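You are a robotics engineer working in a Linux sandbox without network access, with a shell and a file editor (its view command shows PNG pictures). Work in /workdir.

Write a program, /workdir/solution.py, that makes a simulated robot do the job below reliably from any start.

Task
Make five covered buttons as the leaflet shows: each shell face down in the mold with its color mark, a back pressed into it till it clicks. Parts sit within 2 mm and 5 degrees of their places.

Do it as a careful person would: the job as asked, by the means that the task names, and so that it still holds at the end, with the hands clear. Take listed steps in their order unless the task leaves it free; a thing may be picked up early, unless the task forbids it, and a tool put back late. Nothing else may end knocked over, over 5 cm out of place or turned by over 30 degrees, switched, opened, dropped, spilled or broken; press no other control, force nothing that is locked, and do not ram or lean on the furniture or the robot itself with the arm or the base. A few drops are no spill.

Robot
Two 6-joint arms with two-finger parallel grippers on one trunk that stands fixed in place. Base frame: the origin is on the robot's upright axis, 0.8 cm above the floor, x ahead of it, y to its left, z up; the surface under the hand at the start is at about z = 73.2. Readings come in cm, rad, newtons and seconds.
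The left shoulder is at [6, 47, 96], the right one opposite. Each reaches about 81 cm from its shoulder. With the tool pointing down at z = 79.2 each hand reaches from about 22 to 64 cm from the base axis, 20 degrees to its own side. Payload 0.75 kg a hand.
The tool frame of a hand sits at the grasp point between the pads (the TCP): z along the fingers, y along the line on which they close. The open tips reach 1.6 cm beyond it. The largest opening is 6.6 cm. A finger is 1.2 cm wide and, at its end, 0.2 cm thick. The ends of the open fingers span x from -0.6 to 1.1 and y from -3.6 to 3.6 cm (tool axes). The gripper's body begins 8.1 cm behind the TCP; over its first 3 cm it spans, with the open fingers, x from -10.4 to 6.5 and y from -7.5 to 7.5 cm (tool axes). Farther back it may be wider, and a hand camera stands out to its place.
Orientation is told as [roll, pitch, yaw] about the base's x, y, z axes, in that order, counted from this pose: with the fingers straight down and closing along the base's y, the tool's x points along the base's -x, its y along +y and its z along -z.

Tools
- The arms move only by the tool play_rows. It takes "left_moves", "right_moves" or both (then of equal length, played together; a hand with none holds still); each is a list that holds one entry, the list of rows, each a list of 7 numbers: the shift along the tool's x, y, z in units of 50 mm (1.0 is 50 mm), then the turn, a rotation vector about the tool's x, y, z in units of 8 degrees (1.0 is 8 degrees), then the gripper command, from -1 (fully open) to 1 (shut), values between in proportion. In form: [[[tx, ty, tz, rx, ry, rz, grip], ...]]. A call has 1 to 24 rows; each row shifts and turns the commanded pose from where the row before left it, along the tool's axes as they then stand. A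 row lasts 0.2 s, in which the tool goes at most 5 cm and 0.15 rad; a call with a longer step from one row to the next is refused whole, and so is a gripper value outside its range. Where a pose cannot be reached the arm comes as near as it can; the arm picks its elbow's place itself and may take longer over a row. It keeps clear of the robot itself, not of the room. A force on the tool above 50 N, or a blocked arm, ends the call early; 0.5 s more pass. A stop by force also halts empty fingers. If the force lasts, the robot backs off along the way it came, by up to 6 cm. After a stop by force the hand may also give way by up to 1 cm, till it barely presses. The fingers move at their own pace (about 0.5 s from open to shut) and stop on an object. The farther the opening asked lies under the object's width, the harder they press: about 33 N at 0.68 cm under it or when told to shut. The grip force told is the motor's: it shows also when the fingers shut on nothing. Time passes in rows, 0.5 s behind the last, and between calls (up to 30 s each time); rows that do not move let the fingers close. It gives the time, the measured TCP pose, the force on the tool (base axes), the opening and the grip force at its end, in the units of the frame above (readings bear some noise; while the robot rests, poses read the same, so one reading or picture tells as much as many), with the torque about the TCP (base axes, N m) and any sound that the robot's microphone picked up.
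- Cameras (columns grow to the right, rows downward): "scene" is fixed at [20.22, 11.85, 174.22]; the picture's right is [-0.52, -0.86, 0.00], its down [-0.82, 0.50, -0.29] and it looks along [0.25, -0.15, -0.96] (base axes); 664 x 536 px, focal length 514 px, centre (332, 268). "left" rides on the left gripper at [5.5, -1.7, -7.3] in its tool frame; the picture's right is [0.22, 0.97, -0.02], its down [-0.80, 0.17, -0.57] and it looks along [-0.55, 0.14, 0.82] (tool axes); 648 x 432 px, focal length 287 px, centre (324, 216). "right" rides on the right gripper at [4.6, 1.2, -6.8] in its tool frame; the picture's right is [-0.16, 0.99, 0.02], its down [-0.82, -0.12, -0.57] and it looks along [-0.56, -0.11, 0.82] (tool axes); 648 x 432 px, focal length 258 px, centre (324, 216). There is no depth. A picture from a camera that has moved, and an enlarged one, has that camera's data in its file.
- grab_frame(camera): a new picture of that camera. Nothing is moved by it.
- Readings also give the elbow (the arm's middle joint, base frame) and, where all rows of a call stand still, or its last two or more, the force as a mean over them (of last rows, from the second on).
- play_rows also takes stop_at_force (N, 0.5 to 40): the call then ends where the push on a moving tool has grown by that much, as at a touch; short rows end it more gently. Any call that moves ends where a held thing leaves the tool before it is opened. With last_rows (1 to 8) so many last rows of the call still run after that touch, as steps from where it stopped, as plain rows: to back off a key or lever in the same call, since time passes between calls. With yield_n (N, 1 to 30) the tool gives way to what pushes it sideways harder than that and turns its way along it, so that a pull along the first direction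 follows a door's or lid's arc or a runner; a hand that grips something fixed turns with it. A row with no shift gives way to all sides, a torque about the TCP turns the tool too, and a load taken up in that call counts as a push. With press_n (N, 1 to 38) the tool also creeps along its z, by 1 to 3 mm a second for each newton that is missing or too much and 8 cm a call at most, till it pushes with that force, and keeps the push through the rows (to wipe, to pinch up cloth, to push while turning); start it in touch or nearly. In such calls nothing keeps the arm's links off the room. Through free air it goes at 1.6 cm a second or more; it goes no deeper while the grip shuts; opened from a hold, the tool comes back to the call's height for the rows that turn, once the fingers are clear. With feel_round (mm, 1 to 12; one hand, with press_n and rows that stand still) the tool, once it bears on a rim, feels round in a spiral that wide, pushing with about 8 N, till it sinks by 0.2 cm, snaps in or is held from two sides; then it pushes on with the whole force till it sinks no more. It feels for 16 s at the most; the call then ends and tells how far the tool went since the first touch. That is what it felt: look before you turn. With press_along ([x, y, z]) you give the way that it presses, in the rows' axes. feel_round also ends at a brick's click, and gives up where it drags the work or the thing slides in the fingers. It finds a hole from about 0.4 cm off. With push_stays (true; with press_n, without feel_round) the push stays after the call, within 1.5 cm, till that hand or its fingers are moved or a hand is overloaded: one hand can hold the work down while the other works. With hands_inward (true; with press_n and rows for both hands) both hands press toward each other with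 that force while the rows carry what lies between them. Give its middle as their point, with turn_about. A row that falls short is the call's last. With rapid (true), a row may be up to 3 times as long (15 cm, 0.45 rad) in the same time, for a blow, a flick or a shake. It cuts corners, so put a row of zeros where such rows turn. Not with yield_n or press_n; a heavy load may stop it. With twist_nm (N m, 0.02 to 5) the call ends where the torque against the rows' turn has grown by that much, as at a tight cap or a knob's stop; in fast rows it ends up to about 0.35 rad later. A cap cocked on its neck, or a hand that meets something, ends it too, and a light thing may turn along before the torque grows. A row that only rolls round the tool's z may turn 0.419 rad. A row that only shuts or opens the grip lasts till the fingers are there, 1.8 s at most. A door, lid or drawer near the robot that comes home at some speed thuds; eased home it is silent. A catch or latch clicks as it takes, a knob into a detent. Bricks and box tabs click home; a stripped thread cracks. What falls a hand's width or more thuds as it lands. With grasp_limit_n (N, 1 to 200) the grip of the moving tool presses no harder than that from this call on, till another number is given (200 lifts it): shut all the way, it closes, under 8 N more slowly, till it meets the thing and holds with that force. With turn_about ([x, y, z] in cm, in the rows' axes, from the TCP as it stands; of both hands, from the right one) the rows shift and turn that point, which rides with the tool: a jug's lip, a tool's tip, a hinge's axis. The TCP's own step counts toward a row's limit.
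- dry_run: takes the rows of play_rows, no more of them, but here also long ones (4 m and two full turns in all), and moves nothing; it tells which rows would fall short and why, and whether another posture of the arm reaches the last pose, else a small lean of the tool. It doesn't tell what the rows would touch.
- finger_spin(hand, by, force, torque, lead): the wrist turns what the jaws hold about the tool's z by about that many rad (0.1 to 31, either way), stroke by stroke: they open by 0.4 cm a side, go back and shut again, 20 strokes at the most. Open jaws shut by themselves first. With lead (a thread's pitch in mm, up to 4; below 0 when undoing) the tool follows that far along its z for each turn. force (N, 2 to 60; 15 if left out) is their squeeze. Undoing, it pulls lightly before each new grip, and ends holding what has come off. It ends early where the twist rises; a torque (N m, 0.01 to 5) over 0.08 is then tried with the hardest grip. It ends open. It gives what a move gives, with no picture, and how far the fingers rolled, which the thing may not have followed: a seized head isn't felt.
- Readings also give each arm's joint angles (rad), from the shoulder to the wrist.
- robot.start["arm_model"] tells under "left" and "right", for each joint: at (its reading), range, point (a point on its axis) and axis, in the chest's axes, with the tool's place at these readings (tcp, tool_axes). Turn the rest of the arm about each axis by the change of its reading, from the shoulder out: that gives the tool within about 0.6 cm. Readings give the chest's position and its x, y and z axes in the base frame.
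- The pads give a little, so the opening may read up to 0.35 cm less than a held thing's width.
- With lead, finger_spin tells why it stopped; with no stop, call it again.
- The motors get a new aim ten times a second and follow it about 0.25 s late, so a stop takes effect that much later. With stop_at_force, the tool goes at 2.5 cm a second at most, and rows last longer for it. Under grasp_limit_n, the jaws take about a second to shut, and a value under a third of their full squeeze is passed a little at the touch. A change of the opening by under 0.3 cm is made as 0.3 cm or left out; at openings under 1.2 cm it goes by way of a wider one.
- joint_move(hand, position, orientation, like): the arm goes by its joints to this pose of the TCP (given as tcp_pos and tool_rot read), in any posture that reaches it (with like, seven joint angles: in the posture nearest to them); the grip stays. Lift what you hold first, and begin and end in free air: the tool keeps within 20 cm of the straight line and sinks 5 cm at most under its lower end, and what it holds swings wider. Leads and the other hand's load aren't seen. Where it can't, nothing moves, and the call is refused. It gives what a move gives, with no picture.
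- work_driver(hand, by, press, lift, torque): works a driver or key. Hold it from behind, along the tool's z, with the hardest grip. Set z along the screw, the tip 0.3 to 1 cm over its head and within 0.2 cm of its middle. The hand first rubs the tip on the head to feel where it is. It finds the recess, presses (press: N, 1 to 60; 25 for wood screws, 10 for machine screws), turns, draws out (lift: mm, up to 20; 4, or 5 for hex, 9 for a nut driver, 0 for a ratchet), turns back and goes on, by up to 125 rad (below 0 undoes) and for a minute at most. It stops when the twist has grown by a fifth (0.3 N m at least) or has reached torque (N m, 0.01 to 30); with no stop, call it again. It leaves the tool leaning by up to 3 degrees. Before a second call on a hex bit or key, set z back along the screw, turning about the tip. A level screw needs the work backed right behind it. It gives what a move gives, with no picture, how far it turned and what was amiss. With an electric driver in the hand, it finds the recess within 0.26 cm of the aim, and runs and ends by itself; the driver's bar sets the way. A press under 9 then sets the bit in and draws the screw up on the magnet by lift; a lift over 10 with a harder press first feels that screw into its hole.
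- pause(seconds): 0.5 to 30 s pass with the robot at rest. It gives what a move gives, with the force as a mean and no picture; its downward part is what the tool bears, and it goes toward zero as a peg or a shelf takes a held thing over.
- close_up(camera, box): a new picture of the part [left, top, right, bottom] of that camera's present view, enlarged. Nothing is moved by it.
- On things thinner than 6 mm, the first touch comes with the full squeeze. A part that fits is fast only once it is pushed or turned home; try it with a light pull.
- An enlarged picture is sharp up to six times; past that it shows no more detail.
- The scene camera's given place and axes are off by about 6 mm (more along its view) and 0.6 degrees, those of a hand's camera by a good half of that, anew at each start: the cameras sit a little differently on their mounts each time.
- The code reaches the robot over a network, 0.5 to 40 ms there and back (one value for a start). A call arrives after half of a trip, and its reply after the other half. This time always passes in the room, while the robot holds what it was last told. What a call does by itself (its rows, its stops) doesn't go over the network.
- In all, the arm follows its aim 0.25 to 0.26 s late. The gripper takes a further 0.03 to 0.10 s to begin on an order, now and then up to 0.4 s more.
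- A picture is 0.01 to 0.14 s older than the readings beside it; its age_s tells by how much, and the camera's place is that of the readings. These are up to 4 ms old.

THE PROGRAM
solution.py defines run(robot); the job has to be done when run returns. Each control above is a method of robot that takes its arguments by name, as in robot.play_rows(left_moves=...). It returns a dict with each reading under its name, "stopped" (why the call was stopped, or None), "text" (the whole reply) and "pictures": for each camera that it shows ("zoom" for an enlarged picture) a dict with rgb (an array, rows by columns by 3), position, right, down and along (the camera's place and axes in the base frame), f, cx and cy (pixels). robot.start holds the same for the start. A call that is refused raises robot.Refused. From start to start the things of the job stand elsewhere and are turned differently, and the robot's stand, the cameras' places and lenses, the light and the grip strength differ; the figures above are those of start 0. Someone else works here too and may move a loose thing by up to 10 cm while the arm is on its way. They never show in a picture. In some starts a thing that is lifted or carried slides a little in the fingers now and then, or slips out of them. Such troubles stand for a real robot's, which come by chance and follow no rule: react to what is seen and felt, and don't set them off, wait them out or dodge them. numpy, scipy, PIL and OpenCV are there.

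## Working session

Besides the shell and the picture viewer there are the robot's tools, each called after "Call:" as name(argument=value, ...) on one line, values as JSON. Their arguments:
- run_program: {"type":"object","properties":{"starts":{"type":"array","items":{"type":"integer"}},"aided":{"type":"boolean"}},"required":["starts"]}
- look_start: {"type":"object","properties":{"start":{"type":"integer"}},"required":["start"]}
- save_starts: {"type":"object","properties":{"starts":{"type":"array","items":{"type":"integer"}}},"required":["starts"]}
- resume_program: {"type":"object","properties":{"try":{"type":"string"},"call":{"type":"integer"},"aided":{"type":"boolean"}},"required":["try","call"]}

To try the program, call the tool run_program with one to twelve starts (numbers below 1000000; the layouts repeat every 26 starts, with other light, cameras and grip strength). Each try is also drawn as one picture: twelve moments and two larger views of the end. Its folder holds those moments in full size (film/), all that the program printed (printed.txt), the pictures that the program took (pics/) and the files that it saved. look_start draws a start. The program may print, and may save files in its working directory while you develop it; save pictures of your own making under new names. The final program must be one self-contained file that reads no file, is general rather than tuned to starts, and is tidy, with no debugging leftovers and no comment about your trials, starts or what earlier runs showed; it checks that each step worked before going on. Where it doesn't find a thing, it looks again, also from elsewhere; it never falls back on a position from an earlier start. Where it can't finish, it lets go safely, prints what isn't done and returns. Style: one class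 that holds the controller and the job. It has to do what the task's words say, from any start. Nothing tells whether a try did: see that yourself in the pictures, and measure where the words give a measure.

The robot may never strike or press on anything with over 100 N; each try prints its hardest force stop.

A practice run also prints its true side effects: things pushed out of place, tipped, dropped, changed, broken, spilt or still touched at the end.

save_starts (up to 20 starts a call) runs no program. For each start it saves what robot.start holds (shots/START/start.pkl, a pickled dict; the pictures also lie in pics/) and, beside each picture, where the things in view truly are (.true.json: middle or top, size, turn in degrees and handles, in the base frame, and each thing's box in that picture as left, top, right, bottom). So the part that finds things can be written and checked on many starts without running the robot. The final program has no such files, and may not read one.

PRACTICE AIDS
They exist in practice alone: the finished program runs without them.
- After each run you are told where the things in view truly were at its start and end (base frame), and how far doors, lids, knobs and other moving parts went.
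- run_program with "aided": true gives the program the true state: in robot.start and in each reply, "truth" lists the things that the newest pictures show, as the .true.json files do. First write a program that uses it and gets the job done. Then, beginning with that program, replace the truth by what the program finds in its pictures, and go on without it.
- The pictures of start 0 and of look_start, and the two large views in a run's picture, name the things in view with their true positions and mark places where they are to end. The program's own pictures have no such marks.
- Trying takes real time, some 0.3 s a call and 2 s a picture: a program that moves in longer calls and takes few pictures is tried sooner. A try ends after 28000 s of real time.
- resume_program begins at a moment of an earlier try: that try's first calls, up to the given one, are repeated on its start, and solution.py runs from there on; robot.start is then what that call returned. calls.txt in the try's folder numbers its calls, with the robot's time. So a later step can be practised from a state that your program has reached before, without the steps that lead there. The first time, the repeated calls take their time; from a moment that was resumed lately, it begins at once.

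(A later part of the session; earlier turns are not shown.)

Call:
run_program(starts=[282,283,284,285,286,287,288,289,290,293,301,307])

```text
start 282: the program ran to its end; ended at 518 s after 521 calls; force stops 0; side effects: none; picture: runs/071_start282/film.png
truly, at the start (base frame, cm): mold block middle [44.0, 6.2, 74.8], turned -88.0 degrees; button shell middle [49.1, 34.6, 75.7], turned -88.0 degrees; button shell middle [41.6, 26.7, 75.7], turned -88.0 degrees; button shell middle [56.6, 30.2, 75.7], turned -88.0 degrees; button shell middle [41.4, 34.4, 75.7], turned -88.0 degrees; button shell middle [49.3, 26.9, 75.7], turned -88.0 degrees; small button back middle [44.1, -28.1, 75.0], turned 73.0 degrees; medium button back middle [53.8, -29.5, 75.0], turned -128.0 degrees; large button back middle [36.4, -15.3, 74.5], turned -169.0 degrees; medium button back middle [61.3, -24.8, 75.0], turned -148.0 degrees; small button back middle [39.8, -28.0, 75.0], turned -62.0 degrees; backs board middle [50.4, -20.6, 73.9], turned -87.0 degrees; shell board middle [48.8, 32.8, 74.3], turned -88.0 degrees; button leaflet middle [77.1, 3.4, 87.0], turned -90.0 degrees
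truly, at the end (base frame, cm): mold block middle [44.0, 6.2, 74.8], turned -88.0 degrees; button shell middle [44.4, 17.2, 76.1], turned -32.0 degrees; button shell middle [44.6, 12.3, 76.1], turned -103.0 degrees; button shell middle [44.8, 6.2, 76.1], turned -93.0 degrees; button shell middle [44.9, 0.1, 76.1], turned -51.0 degrees; button shell middle [45.1, -4.8, 76.1], turned -151.0 degrees; small button back middle [44.4, 17.2, 77.0], turned 92.0 degrees; medium button back middle [44.9, 0.1, 77.0], turned -89.0 degrees; large button back middle [44.8, 6.2, 77.0], turned 92.0 degrees; medium button back middle [44.6, 12.3, 77.0], turned -88.0 degrees; small button back middle [45.1, -4.8, 77.0], turned -88.0 degrees; shell board middle [48.8, 32.8, 74.3], turned -88.0 degrees; backs board middle [50.4, -20.6, 73.9], turned -87.0 degrees; folded yellow t-shirt middle [46.5, 61.8, 76.5], turned -87.0 degrees; folded yellow t-shirt middle [47.5, 62.2, 74.4], turned -90.0 degrees
Trying again: the left arm did not get there: stopped in row 5 (left hand): the held thing left the tool; the commanded pose is now the measured one
Trying again: a small shell slipped out of the fingers
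Trying again: a small shell is not where it was
All five buttons are made.

start 283: the program ran to its end; ended at 420 s after 413 calls; force stops 0; side effects: none; picture: runs/071_start283/film.png
truly, at the start (base frame, cm): mold block middle [46.4, 3.1, 74.6], turned -90.0 degrees; button shell middle [52.2, 31.5, 75.4], turned -90.0 degrees; button shell middle [43.9, 23.0, 75.4], turned -90.0 degrees; button shell middle [60.2, 26.5, 75.4], turned -90.0 degrees; button shell middle [43.9, 31.5, 75.4], turned -90.0 degrees; button shell middle [52.3, 23.1, 75.4], turned -90.0 degrees; small button back middle [45.8, -29.9, 74.7], turned -57.0 degrees; medium button back middle [52.4, -17.6, 74.7], turned -65.0 degrees; large button back middle [60.9, -31.9, 74.7], turned 1.0 degrees; medium button back middle [42.2, -18.4, 74.7], turned -152.0 degrees; small button back middle [40.6, -33.4, 74.3], turned -145.0 degrees; backs board middle [52.0, -23.4, 73.5], turned -90.0 degrees; shell board middle [51.9, 29.6, 73.9], turned -90.0 degrees
truly, at the end (base frame, cm): mold block middle [46.4, 3.1, 74.6], turned -90.0 degrees; button shell middle [47.3, 15.1, 76.0], turned -108.0 degrees; button shell middle [47.2, 9.7, 76.0], turned -103.0 degrees; button shell middle [47.2, 3.1, 76.0], turned -108.0 degrees; button shell middle [47.3, -3.6, 76.0], turned -11.0 degrees; button shell middle [47.3, -9.0, 76.0], turned -35.0 degrees; small button back middle [47.3, 15.1, 76.9], turned 90.0 degrees; medium button back middle [47.2, 9.7, 76.9], turned -90.0 degrees; large button back middle [47.2, 3.1, 76.9], turned 90.0 degrees; medium button back middle [47.3, -3.6, 76.9], turned -90.0 degrees; small button back middle [47.3, -9.0, 76.9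], turned 90.0 degrees; shell board middle [51.9, 29.6, 73.9], turned -90.0 degrees; backs board middle [52.0, -23.4, 73.5], turned -90.0 degrees; folded yellow t-shirt middle [50.3, 58.6, 76.2], turned -89.0 degrees; folded yellow t-shirt middle [51.3, 59.0, 74.1], turned -91.0 degrees
All five buttons are made.

start 284: the program ran to its end; ended at 472 s after 486 calls; force stops 0; side effects: none; picture: runs/071_start284/film.png
truly, at the start (base frame, cm): mold block middle [45.8, -7.6, 75.5], turned -84.0 degrees; button shell middle [48.7, 21.1, 76.2], turned -84.0 degrees; button shell middle [41.5, 12.4, 76.2], turned -84.0 degrees; button shell middle [56.9, 17.2, 76.2], turned -84.0 degrees; button shell middle [40.7, 20.3, 76.2], turned -84.0 degrees; button shell middle [49.5, 13.2, 76.2], turned -84.0 degrees; small button back middle [55.3, -40.7, 75.6], turned 28.0 degrees; medium button back middle [64.6, -37.2, 75.6], turned 133.0 degrees; large button back middle [42.4, -42.2, 75.6], turned 90.0 degrees; medium button back middle [40.4, -31.7, 75.5], turned 149.0 degrees; small button back middle [39.7, -25.0, 75.3], turned 59.0 degrees; backs board middle [54.0, -33.4, 74.5], turned -84.0 degrees; shell board middle [48.5, 19.3, 74.8], turned -84.0 degrees
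truly, at the end (base frame, cm): mold block middle [45.8, -7.6, 75.5], turned -84.0 degrees; button shell middle [45.4, 4.2, 76.9], turned -104.0 degrees; button shell middle [45.9, -1.1, 76.9], turned -112.0 degrees; button shell middle [46.7, -7.6, 76.9], turned -66.0 degrees; button shell middle [47.4, -14.0, 76.9], turned -132.0 degrees; button shell middle [47.8, -19.3, 76.9], turned -151.0 degrees; small button back middle [47.8, -19.3, 77.8], turned 94.0 degrees; medium button back middle [47.4, -14.0, 77.8], turned -83.0 degrees; large button back middle [46.7, -7.6, 77.8], turned 98.0 degrees; medium button back middle [45.9, -1.1, 77.8], turned 97.0 degrees; small button back middle [45.4, 4.2, 77.8], turned 96.0 degrees; folded yellow t-shirt middle [44.0, 48.0, 77.1], turned -83.0 degrees; folded yellow t-shirt middle [45.0, 48.5, 75.0], turned -85.0 degrees; shell board middle [48.5, 19.3, 74.8], turned -84.0 degrees; backs board middle [54.0, -33.4, 74.5], turned -84.0 degrees
All five buttons are made.

start 285: the program ran to its end; ended at 410 s after 420 calls; force stops 0; side effects: none; picture: runs/071_start285/film.png
truly, at the start (base frame, cm): mold block middle [45.9, 1.8, 76.1], turned -80.0 degrees; button shell middle [46.7, 30.7, 76.9], turned -80.0 degrees; button shell middle [40.4, 21.2, 76.9], turned -80.0 degrees; button shell middle [54.9, 27.1, 76.9], turned -80.0 degrees; button shell middle [39.0, 29.4, 76.9], turned -80.0 degrees; button shell middle [48.1, 22.6, 76.9], turned -80.0 degrees; small button back middle [43.7, -34.8, 75.3], turned -127.0 degrees; medium button back middle [51.5, -32.7, 76.2], turned 3.0 degrees; large button back middle [66.0, -28.8, 76.2], turned -56.0 degrees; medium button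 back middle [49.6, -22.2, 76.2], turned -60.0 degrees; small button back middle [40.7, -16.0, 75.3], turned -125.0 degrees; shell board middle [46.6, 28.8, 75.5], turned -80.0 degrees; backs board middle [58.6, -25.2, 75.1], turned -70.0 degrees
truly, at the end (base frame, cm): mold block middle [45.9, 1.8, 76.1], turned -80.0 degrees; button shell middle [44.7, 12.4, 77.3], turned -97.0 degrees; button shell middle [45.6, 7.8, 77.3], turned -93.0 degrees; button shell middle [46.6, 1.9, 77.3], turned -100.0 degrees; button shell middle [47.6, -3.9, 77.3], turned -168.0 degrees; button shell middle [48.4, -8.7, 77.3], turned 162.0 degrees; small button back middle [48.4, -8.7, 78.1], turned -80.0 degrees; medium button back middle [47.6, -3.9, 78.1], turned 100.0 degrees; large button back middle [46.6, 1.9, 78.1], turned 100.0 degrees; medium button back middle [45.6, 7.8, 78.1], turned -80.0 degrees; small button back middle [44.7, 12.4, 78.1], turned -79.0 degrees; shell board middle [46.6, 28.8, 75.5], turned -80.0 degrees; folded yellow t-shirt middle [40.1, 57.1, 77.8], turned -79.0 degrees; backs board middle [58.6, -25.2, 75.1], turned -70.0 degrees
All five buttons are made.

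start 286: the program ran to its end; ended at 557 s after 498 calls; force stops 0; side effects: none; picture: runs/071_start286/film.png
truly, at the start (base frame, cm): mold block middle [45.6, 4.1, 74.6], turned -76.0 degrees; button shell middle [44.6, 33.1, 75.3], turned -76.0 degrees; button shell middle [38.3, 22.8, 75.3], turned -76.0 degrees; button shell middle [53.7, 30.1, 75.3], turned -76.0 degrees; button shell middle [36.3, 31.1, 75.3], turned -76.0 degrees; button shell middle [46.6, 24.8, 75.3], turned -76.0 degrees; small button back middle [65.1, -27.9, 74.8], turned -143.0 degrees; medium button back middle [62.0, -24.3, 74.8], turned -79.0 degrees; large button back middle [44.4, -16.2, 74.8], turned 115.0 degrees; medium button back middle [45.2, -28.8, 74.3], turned -117.0 degrees; small button back middle [54.5, -30.2, 74.8], turned -58.0 degrees; backs board middle [57.3, -20.3, 73.7], turned -76.0 degrees; shell board middle [44.6, 31.1, 74.0], turned -76.0 degrees
truly, at the end (base frame, cm): mold block middle [45.6, 4.1, 74.6], turned -76.0 degrees; button shell middle [43.8, 15.2, 75.9], turned -96.0 degrees; button shell middle [44.9, 10.4, 75.9], turned -76.0 degrees; button shell middle [46.4, 4.3, 75.9], turned -109.0 degrees; button shell middle [47.9, -1.7, 75.9], turned -2.0 degrees; button shell middle [49.0, -6.6, 75.9], turned 0.0 degrees; small button back middle [49.0, -6.6, 76.8], turned -76.0 degrees; medium button back middle [44.9, 10.4, 76.8], turned -77.0 degrees; large button back middle [46.4, 4.3, 76.8], turned -76.0 degrees; medium button back middle [47.9, -1.7, 76.8], turned 104.0 degrees; small button back middle [43.8, 15.2, 76.8], turned 105.0 degrees; shell board middle [44.6, 31.1, 74.0], turned -76.0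 degrees; folded yellow t-shirt middle [36.3, 59.0, 76.3], turned -75.0 degrees; folded yellow t-shirt middle [37.1, 59.6, 74.2], turned -78.0 degrees; backs board middle [57.3, -20.3, 73.7], turned -76.0 degrees
Trying again: a small back is not where it was
All five buttons are made.

start 287: the program ran to its end; ended at 467 s after 481 calls; force stops 0; side effects: none; picture: runs/071_start287/film.png
truly, at the start (base frame, cm): mold block middle [48.9, -3.1, 75.6], turned -100.0 degrees; button shell middle [59.6, 23.8, 76.3], turned -100.0 degrees; button shell middle [49.4, 17.3, 76.3], turned -100.0 degrees; button shell middle [67.2, 17.4, 76.3], turned -100.0 degrees; button shell middle [50.8, 25.3, 76.3], turned -100.0 degrees; button shell middle [58.2, 15.7, 76.3], turned -100.0 degrees; small button back middle [37.3, -33.4, 75.7], turned 42.0 degrees; medium button back middle [40.7, -35.6, 75.7], turned 55.0 degrees; large button back middle [56.0, -38.1, 75.7], turned 73.0 degrees; medium button back middle [40.1, -21.4, 75.7], turned 86.0 degrees; small button back middle [39.5, -25.3, 75.7], turned 129.0 degrees; shell board middle [58.9, 22.0, 74.9], turned -100.0 degrees; backs board middle [49.3, -30.1, 74.6], turned -99.0 degrees
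truly, at the end (base frame, cm): mold block middle [49.0, -3.1, 75.6], turned -100.0 degrees; button shell middle [51.7, 7.9, 76.9], turned -119.0 degrees; button shell middle [50.9, 3.0, 76.9], turned -99.0 degrees; button shell middle [49.8, -3.2, 76.9], turned -132.0 degrees; button shell middle [48.7, -9.3, 76.9], turned -152.0 degrees; button shell middle [47.8, -14.3, 76.9], turned -163.0 degrees; small button back middle [47.8, -14.3, 77.7], turned 80.0 degrees; medium button back middle [48.7, -9.3, 77.7], turned 80.0 degrees; large button back middle [49.8, -3.2, 77.7], turned 80.0 degrees; medium button back middle [50.9, 3.0, 77.7], turned -101.0 degrees; small button back middle [51.7, 7.9, 77.7], turned -99.0 degrees; backs board middle [49.3, -30.1, 74.6], turned -99.0 degrees; shell board middle [58.9, 22.0, 74.9], turned -100.0 degrees; folded yellow t-shirt middle [62.4, 50.9, 77.2], turned -99.0 degrees; folded yellow t-shirt middle [63.5, 51.1, 75.1], turned -101.0 degrees
Trying again: a large back is not where it was
All five buttons are made.

start 288: the program ran to its end; ended at 452 s after 455 calls; force stops 0; side effects: none; picture: runs/071_start288/film.png
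truly, at the start (base frame, cm): mold block middle [49.3, 1.7, 76.1], turned -97.0 degrees; button shell middle [58.4, 29.3, 76.6], turned -97.0 degrees; button shell middle [49.1, 21.7, 76.6], turned -97.0 degrees; button shell middle [65.7, 23.3, 76.6], turned -97.0 degrees; button shell middle [50.1, 30.2, 76.6], turned -97.0 degrees; button shell middle [57.4, 20.8, 76.6], turned -97.0 degrees; small button back middle [55.6, -35.3, 76.2], turned -76.0 degrees; medium button back middle [37.6, -28.0, 75.2], turned 164.0 degrees; large button back middle [61.4, -24.7, 76.2], turned -117.0 degrees; medium button back middle [43.4, -32.6, 76.2], turned -5.0 degrees; small button back middle [53.0, -27.8, 76.2], turned -132.0 degrees; shell board middle [57.8, 27.4, 75.3], turned -97.0 degrees; backs board middle [53.0, -25.9, 75.0], turned -102.0 degrees
truly, at the end (base frame, cm): mold block middle [49.3, 1.7, 76.1], turned -97.0 degrees; button shell middle [51.5, 13.1, 77.4], turned -118.0 degrees; button shell middle [50.9, 8.0, 77.4], turned -118.0 degrees; button shell middle [50.1, 1.6, 77.4], turned -133.0 degrees; button shell middle [49.3, -4.8, 77.4], turned -36.0 degrees; button shell middle [48.8, -10.0, 77.4], turned -58.0 degrees; small button back middle [48.8, -10.0, 78.3], turned 83.0 degrees; medium button back middle [50.9, 8.0, 78.3], turned -97.0 degrees; large button back middle [50.1, 1.6, 78.3], turned -97.0 degrees; medium button back middle [49.3, -4.8, 78.3], turned 83.0 degrees; small button back middle [51.5, 13.1, 78.3], turned -96.0 degrees; backs board middle [53.0, -25.9, 75.0], turned -102.0 degrees; shell board middle [57.8, 27.4, 75.3], turned -97.0 degrees; folded yellow t-shirt middle [59.6, 56.4, 77.7], turned -95.0 degrees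; folded yellow t-shirt middle [60.6, 56.7, 75.5], turned -98.0 degrees
All five buttons are made.

start 289: the program ran to its end; ended at 1047 s after 876 calls; force stops 0; side effects: none; picture: runs/071_start289/film.png
truly, at the start (base frame, cm): mold block middle [44.3, 3.9, 74.6], turned -82.0 degrees; button shell middle [46.4, 32.6, 75.3], turned -82.0 degrees; button shell middle [39.7, 24.2, 75.3], turned -82.0 degrees; button shell middle [54.3, 29.1, 75.3], turned -82.0 degrees; button shell middle [38.7, 31.6, 75.3], turned -82.0 degrees; button shell middle [47.4, 25.2, 75.3], turned -82.0 degrees; small button back middle [66.2, -17.0, 74.7], turned -67.0 degrees; medium button back middle [49.9, -30.1, 74.7], turned 116.0 degrees; large button back middle [62.2, -25.6, 74.7], turned -38.0 degrees; medium button back middle [41.9, -31.8, 74.5], turned 123.0 degrees; small button back middle [55.9, -28.7, 74.7], turned 131.0 degrees; backs board middle [53.9, -21.8, 73.6], turned -89.0 degrees; shell board middle [46.3, 30.9, 73.9], turned -82.0 degrees
truly, at the end (base frame, cm): mold block middle [44.3, 3.9, 74.6], turned -82.0 degrees; button shell middle [43.6, 15.2, 75.9], turned -99.0 degrees; button shell middle [44.2, 10.2, 75.9], turned -79.0 degrees; button shell middle [45.0, 3.9, 75.9], turned -115.0 degrees; button shell middle [45.9, -2.1, 75.9], turned -169.0 degrees; button shell middle [46.6, -7.1, 75.9], turned 137.0 degrees; small button back middle [43.6, 15.2, 76.7], turned -83.0 degrees; medium button back middle [45.9, -2.1, 76.7], turned -82.0 degrees; large button back middle [45.0, 3.9, 76.7], turned 96.0 degrees; medium button back middle [44.2, 10.2, 76.7], turned -83.0 degrees; small button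 back middle [46.6, -7.1, 76.7], turned -82.0 degrees; shell board middle [46.3, 30.9, 73.9], turned -82.0 degrees; folded yellow t-shirt middle [41.0, 59.5, 76.2], turned -81.0 degrees; folded yellow t-shirt middle [41.9, 60.0, 74.1], turned -84.0 degrees; backs board middle [53.9, -21.8, 73.6], turned -89.0 degrees
Trying again: the right arm did not get there: stopped in row 2 (right hand): the held thing left the tool; the commanded pose is now the measured one
Trying again: a medium back slipped out of the fingers
Trying again: the fingers missed a medium back
Trying again: the fingers missed a medium back
Trying again: the fingers missed a medium back
Trying again: the fingers missed a medium back
Trying again: the fingers missed a medium back
Trying again: the fingers missed a medium back
Trying again: the fingers missed a medium back
Trying again: the fingers missed a medium back
Trying again: the fingers missed a medium back
Trying again: the fingers missed a medium back
Trying again: the fingers missed a medium back
Trying again: the fingers missed a medium back
Trying again: the fingers missed a medium back
Trying again: the fingers missed a medium back
Giving up: a medium back does not get to its seat
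Trying again: the fingers missed a medium back
Trying again: the fingers missed a medium back
Trying again: the fingers missed a medium back
Trying again: the fingers missed a medium back
Trying again: the fingers missed a medium back
Trying again: the fingers missed a medium back
All five buttons are made.

start 290: the program ran to its end; ended at 471 s after 470 calls; force stops 0; side effects: none; picture: runs/071_start290/film.png
truly, at the start (base frame, cm): mold block middle [46.0, 7.0, 76.1], turned -77.0 degrees; button shell middle [45.2, 36.1, 76.9], turned -77.0 degrees; button shell middle [39.4, 25.8, 76.9], turned -77.0 degrees; button shell middle [53.9, 32.8, 76.9], turned -77.0 degrees; button shell middle [37.4, 34.2, 76.9], turned -77.0 degrees; button shell middle [47.2, 27.6, 76.9], turned -77.0 degrees; small button back middle [50.5, -23.0, 76.3], turned 75.0 degrees; medium button back middle [46.8, -15.7, 76.3], turned -76.0 degrees; large button back middle [63.9, -25.5, 76.3], turned -22.0 degrees; medium button back middle [45.2, -26.9, 75.3], turned -179.0 degrees; small button back middle [58.8, -22.3, 76.3], turned 149.0 degrees; backs board middle [60.0, -20.6, 75.1], turned -76.0 degrees; shell board middle [45.3, 34.1, 75.5], turned -77.0 degrees
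truly, at the end (base frame, cm): mold block middle [46.0, 7.0, 76.1], turned -77.0 degrees; button shell middle [44.2, 18.2, 77.4], turned -95.0 degrees; button shell middle [45.3, 13.3, 77.4], turned -93.0 degrees; button shell middle [46.7, 7.2, 77.4], turned -115.0 degrees; button shell middle [48.2, 1.1, 77.4], turned -45.0 degrees; button shell middle [49.3, -3.8, 77.4], turned -173.0 degrees; small button back middle [44.2, 18.2, 78.3], turned 103.0 degrees; medium button back middle [45.3, 13.3, 78.3], turned -77.0 degrees; large button back middle [46.7, 7.2, 78.3], turned 103.0 degrees; medium button back middle [48.2, 1.1, 78.3], turned 103.0 degrees; small button back middle [49.3, -3.8, 78.3], turned -77.0 degrees; shell board middle [45.3, 34.1, 75.5], turned -77.0 degrees; folded yellow t-shirt middle [37.2, 62.0, 77.8], turned -76.0 degrees; folded yellow t-shirt middle [38.1, 62.6, 75.6], turned -78.0 degrees; backs board middle [60.0, -20.6, 75.1], turned -76.0 degrees
All five buttons are made.

start 293: the program ran to its end; ended at 508 s after 523 calls; force stops 0; side effects: none; picture: runs/071_start293/film.png
truly, at the start (base frame, cm): mold block middle [54.1, 0.1, 74.6], turned -88.0 degrees; button shell middle [58.8, 28.7, 75.2], turned -88.0 degrees; button shell middle [50.7, 20.0, 75.2], turned -88.0 degrees; button shell middle [67.1, 24.0, 75.2], turned -88.0 degrees; button shell middle [50.4, 28.3, 75.2], turned -88.0 degrees; button shell middle [59.2, 20.4, 75.2], turned -88.0 degrees; small button back middle [55.9, -33.4, 74.8], turned -138.0 degrees; medium button back middle [74.9, -29.1, 73.8], turned -34.0 degrees; large button back middle [49.7, -36.0, 74.8], turned 167.0 degrees; medium button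 back middle [48.7, -27.3, 74.6], turned 101.0 degrees; small button back middle [46.7, -19.7, 73.8], turned -159.0 degrees
truly, at the end (base frame, cm): mold block middle [51.1, 0.6, 74.6], turned -87.0 degrees; button shell middle [51.2, 11.1, 75.8], turned -107.0 degrees; button shell middle [51.5, 6.5, 75.8], turned -102.0 degrees; button shell middle [51.8, 0.6, 75.8], turned -106.0 degrees; button shell middle [52.2, -5.1, 75.8], turned 141.0 degrees; button shell middle [52.5, -9.7, 75.8], turned -153.0 degrees; small button back middle [52.5, -9.7, 76.6], turned -87.0 degrees; medium button back middle [52.2, -5.1, 76.6], turned 92.0 degrees; large button back middle [51.8, 0.6, 76.6], turned -87.0 degrees; medium button back middle [51.5, 6.5, 76.6], turned 93.0 degrees; small button back middle [51.2, 11.1, 76.6], turned -87.0 degrees; shell board middle [58.5, 26.8, 73.9], turned -88.0 degrees; backs board middle [60.8, -26.2, 73.7], turned -87.0 degrees; folded yellow t-shirt middle [55.7, 55.7, 76.3], turned -86.0 degrees; folded yellow t-shirt middle [56.7, 56.2, 74.2], turned -89.0 degrees
All five buttons are made.

start 301: the program ran to its end; ended at 616 s after 611 calls; force stops 0; side effects: none; picture: runs/071_start301/film.png
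truly, at the start (base frame, cm): mold block middle [55.4, 4.1, 74.9], turned -86.0 degrees; button shell middle [59.1, 32.8, 75.7], turned -86.0 degrees; button shell middle [50.9, 24.1, 75.7], turned -86.0 degrees; button shell middle [68.0, 28.7, 75.7], turned -86.0 degrees; button shell middle [50.5, 32.9, 75.7], turned -91.0 degrees; button shell middle [59.7, 24.8, 75.7], turned -86.0 degrees; small button back middle [48.5, -14.4, 74.1], turned 166.0 degrees; medium button back middle [54.3, -29.4, 75.1], turned 178.0 degrees; large button back middle [66.0, -30.2, 75.1], turned 56.0 degrees; medium button back middle [55.8, -16.0, 75.1], turned -76.0 degrees; small button back middle [53.4, -25.6, 75.1], turned 134.0 degrees; folded yellow t-shirt middle [55.1, 59.8, 76.6], turned -84.0 degrees; folded yellow t-shirt middle [56.0, 60.3, 74.5], turned -87.0 degrees; backs board middle [63.9, -21.2, 74.0], turned -86.0 degrees
truly, at the end (base frame, cm): mold block middle [52.7, 5.3, 74.9], turned -83.0 degrees; button shell middle [52.1, 15.7, 76.1], turned -101.0 degrees; button shell middle [52.7, 11.1, 76.1], turned -95.0 degrees; button shell middle [53.4, 5.5, 76.1], turned -101.0 degrees; button shell middle [54.2, -0.3, 76.1], turned 145.0 degrees; button shell middle [54.7, -5.0, 76.1], turned -42.0 degrees; small button back middle [52.1, 15.7, 76.9], turned -83.0 degrees; medium button back middle [54.2, -0.3, 76.9], turned -82.0 degrees; large button back middle [53.4, 5.5, 76.9], turned 96.0 degrees; medium button back middle [52.7, 11.1, 76.9], turned -82.0 degrees; small button back middle [54.7, -5.0, 76.9], turned -81.0 degrees; shell board middle [58.8, 31.0, 74.4], turned -86.0 degrees; folded yellow t-shirt middle [55.1, 59.8, 76.6],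 turned -84.0 degrees; folded yellow t-shirt middle [56.0, 60.3, 74.5], turned -87.0 degrees; backs board middle [63.9, -21.2, 74.0], turned -86.0 degrees
All five buttons are made.

start 307: the program ran to its end; ended at 577 s after 552 calls; force stops 0; side effects: none; picture: runs/071_start307/film.png
truly, at the start (base frame, cm): mold block middle [55.6, -3.3, 76.3], turned -82.0 degrees; button shell middle [57.4, 25.5, 77.0], turned -82.0 degrees; button shell middle [50.8, 16.3, 77.0], turned -82.0 degrees; button shell middle [65.5, 21.7, 77.0], turned -82.0 degrees; button shell middle [49.6, 24.4, 77.0], turned -82.0 degrees; button shell middle [58.6, 17.4, 77.0], turned -82.0 degrees; small button back middle [55.8, -28.5, 76.4], turned -106.0 degrees; medium button back middle [72.7, -36.9, 76.4], turned 29.0 degrees; large button back middle [55.6, -36.1, 76.4], turned -67.0 degrees; medium button back middle [65.0, -38.6, 76.4], turned -81.0 degrees; small button back middle [56.0, -20.1, 76.4], turned 94.0 degrees; folded yellow t-shirt middle [51.7, 52.2, 78.0], turned -81.0 degrees; folded yellow t-shirt middle [52.7, 52.7, 75.9], turned -83.0 degrees
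truly, at the end (base frame, cm): mold block middle [52.6, -4.6, 76.3], turned -84.0 degrees; button shell middle [52.3, 6.0, 77.5], turned -93.0 degrees; button shell middle [52.7, 1.3, 77.5], turned -68.0 degrees; button shell middle [53.3, -4.5, 77.5], turned -74.0 degrees; button shell middle [53.9, -10.3, 77.5], turned -145.0 degrees; button shell middle [54.5, -15.1, 77.5], turned -134.0 degrees; small button back middle [54.5, -15.1, 78.3], turned -84.0 degrees; medium button back middle [53.9, -10.3, 78.3], turned 96.0 degrees; large button back middle [53.3, -4.6, 78.3], turned 95.0 degrees; medium button back middle [52.7, 1.3, 78.3], turned 98.0 degrees; small button back middle [52.3, 6.0, 78.3], turned 97.0 degrees; folded yellow t-shirt middle [51.7, 52.2, 78.0], turned -81.0 degrees; shell board middle [57.3, 23.7, 75.7], turned -82.0 degrees; backs board middle [66.1, -29.3, 75.4], turned -88.0 degrees
All five buttons are made.
```

```bash
cd /workdir && cat src/*.py | cmp - solution.py && echo same && wc solution.py && ls runs | tail -15 && ls runs/071_start289 && cat runs/071_start289/printed.txt | head -80
```

```text
same
 1676 11069 89759 solution.py
069_start85
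070_start249
070_start281
071_start282
071_start283
071_start284
071_start285
071_start286
071_start287
071_start288
071_start289
071_start290
071_start293
071_start301
071_start307
calls.txt
film
film.png
pics
printed.txt
solution.py
Trying again: the right arm did not get there: stopped in row 2 (right hand): the held thing left the tool; the commanded pose is now the measured one
Trying again: a medium back slipped out of the fingers
Trying again: the fingers missed a medium back
Trying again: the fingers missed a medium back
Trying again: the fingers missed a medium back
Trying again: the fingers missed a medium back
Trying again: the fingers missed a medium back
Trying again: the fingers missed a medium back
Trying again: the fingers missed a medium back
Trying again: the fingers missed a medium back
Trying again: the fingers missed a medium back
Trying again: the fingers missed a medium back
Trying again: the fingers missed a medium back
Trying again: the fingers missed a medium back
Trying again: the fingers missed a medium back
Trying again: the fingers missed a medium back
Giving up: a medium back does not get to its seat
Trying again: the fingers missed a medium back
Trying again: the fingers missed a medium back
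Trying again: the fingers missed a medium back
Trying again: the fingers missed a medium back
Trying again: the fingers missed a medium back
Trying again: the fingers missed a medium back
All five buttons are made.
```

```bash
cd /workdir && wc -l src/*.py && grep -n "def \|^class " solution.py
```

```text
   15 src/00_head.py
   49 src/01_const.py
  104 src/10_math.py
   95 src/12_shapes.py
    8 src/15_init.py
  233 src/20_arm.py
  170 src/30_mat.py
  149 src/40_fit.py
  272 src/45_search.py
  166 src/50_plan.py
  407 src/60_job.py
    8 src/90_run.py
 1676 total
67:class Mishap(Exception):
71:def norm(v):
75:def unit(v):
79:def pose(shift=(0, 0, 0), turn=(0, 0, 0)):
86:def turn_of(T):
90:def spin(angle):
94:def leaning(pitch):
99:def inverse(T):
103:def apply(T, points):
107:def nudged(T, step):
114:def gap(A, B):
119:def apart(A, B):
124:def beside(points, T, half, radius):
129:def best_of(scored):
133:def raised(T, height):
137:def drawn_back(hand, length):
142:def tilt_of(T):
146:def yaw_of(T):
150:def angle_about(axis, a, b):
154:def project(view, points):
159:def along_sight(view, T, height):
165:def robust_step(jacobian, residual, weight, width, damping=1e-6):
173:def ring(radius, height, outward=0, count=48):
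181:def line(a, b, face, count=8):
186:def placed(shape, T=np.eye(4), scale=1.0):
192:def mold_outside(radius):
196:def mold_inside(radius):
200:def shell_rings(radius):
205:def back_rings(radius):
210:def underside_rings(radius):
214:def dome_rings(radius):
219:def pleats_shape(radius):
229:def shank_shape():
239:def finger_corners(side, width, length):
246:def fingers_shape(width):
261:class ButtonMaker:
264:    def __init__(self, robot):
275:    def make_arm(self, name):
291:    def other(self, arm):
295:    def forward(arm, q):
305:    def true_forward(self, arm, q):
314:    def solve(forward, arm, goal, q):
326:    def read_tool(self, arm):
330:    def joints(self, arm, tool=None):
335:    def hand(self, arm):
338:    def width(self, arm):
341:    def pressure(self, arm):
344:    def adopt_reading(self, arm):
349:    def angles(arm, tools):
367:    def room(arm, q):
371:    def postures(self, arm, hands):
378:    def play(self, arm, aims, rest=1):
403:    def renew_command(self, arm):
414:    def glide(self, arm, aim, pace, rest=1):
432:    def level_way(self, arm, begin, end):
446:    def lead(self, arm):
452:    def note_sag(self, arm, before):
459:    def move(self, arm, hand, rest=1):
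476:    def settle(self, arm, hand, sideways, vertical, tries=10):
497:    def grip(self, arm, opening, rows=2):
501:    def shut_on(self, arm, width):
509:    def as_view(picture):
516:    def mat_lines(view):
533:        def piece_mean(z):
548:    def register(view, lines, turn_doubt, height_doubt):
587:    def find_mat(self):
602:    def calibrate(self, arm, view):
609:        def camera(error):
613:        def linearised(error):
639:    def centre_base(self):
646:    def look(self, arm):
653:    def zoom(self, arm, wide, centre, radius):
666:    def top_view(view, size=700, grain=0.1):
679:    def hide(view, solid):
682:    def mask_fingers(self, arm, view):
690:    def mask_load(self, arm, view):
697:    def slopes(rgb, blur):
707:    def outline(view, shape, T, framed=True):
719:    def matches(self, view, shape, T, grain):
741:    def edge_table(self, view, shape, T, spread, span):
765:    def fit(self, views, shape, T, spread, reach=8):
790:    def evidence(self, view, part, T):
798:    def recognise(self, view, part, T, within, doubt, leans, turns):
816:    def calibrate_fingers(self, arm, views):
827:    def make_part(self, kind, size, overturned=False):
846:    def mold_pose(self, mold):
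849:    def seat(self, mold, kind):
854:    def mold_shape(self, mold):
862:    def block_shape(self, origin=0):
866:    def fit_block(self, views, T, doubt):
871:    def spot_block(self, view, scales):
889:    def track_block(self, arm, mold=None):
904:    def survey(self, arms, near):
915:    def face(self, arm, place, distance):
925:    def find_block(self):
944:    def measure_block(self, arm):
960:    def refind_block(self):
968:    def shades(view, points):
973:    def colour(self, view, points):
978:    def suits(self, part, mold, kind):
985:    def missing(self, kind):
990:    def blobs(self, view):
1000:    def guesses(self, view, kind):
1019:    def scan(self, arm, kind):
1031:    def over_block(self, T):
1034:    def identify(self, view, kind, T):
1057:    def has_plain_face(self, view, part, T):
1067:    def is_drawing(self, view, part):
1075:    def sight(self, arm, part, within):
1086:    def stays(self, arm, shape, T):
1092:    def turned_alike(part, found):
1099:    def grasps(self, part, pressing):
1125:    def strain(self, arm, hands, margin=0.04):
1136:    def obstacles(self, but=None):
1148:    def crowding(self, arm, hands, widths, but):
1162:    def costs(self, arm, hands, widths, but=None, margin=0.04):
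1169:    def plan(self, part, T, goal):
1187:    def goal(poses, costs=0, margin=0.04, pressing=False):
1191:    def seat_goal(self, mold, kind):
1198:    def too_far(self, mold):
1205:    def rest_goal(self, part, mold, spot):
1211:    def spots(self, part):
1222:    def route(self, part, mold):
1237:    def release_pose(self, arm, goal):
1250:    def lookout(self, arm, hand, part):
1265:    def station(self, arm, x, y, z, yaw=0, pitch=0):
1270:    def park(self, arm):
1275:    def cross(self, arm, hand, near=1.5):
1289:    def travel(self, arm, hand):
1295:    def calibrate_hand(self, arm):
1309:    def unlist(self, part):
1312:    def lose(self, part):
1317:    def watch(self, arm, hand, part):
1331:    def take(self, part, mold):
1356:    def hover(self, arm, hand, width):
1361:    def reach_down(self, arm, hand):
1364:    def check_load(self, arm):
1375:    def measure_load(self, arm, wide):
1391:    def let_go(self, arm, width):
1401:    def set_down(self, arm, goal):
1415:    def drop_off(self, arm):
1440:    def bring_over(self, arm, mold):
1461:    def seat_shell(self, arm, mold):
1471:    def press_back(self, arm, mold):
1496:    def askew(self, T):
1500:    def straighten(self, arm, hand, load):
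1512:    def install(self, arm, mold):
1525:    def inspect(self, mold):
1542:    def review(self, mold):
1551:    def is_seated(self, part, mold):
1557:    def fetchable(self, mold, kind):
1559:        def suitable():
1574:    def slide_block(self, mold, target):
1597:    def bring_block_within_reach(self):
1606:    def complete(self, mold, kind):
1629:    def work(self):
1646:    def attempt(self, step, *arguments):
1652:    def finish(self):
1671:def run(robot):
```

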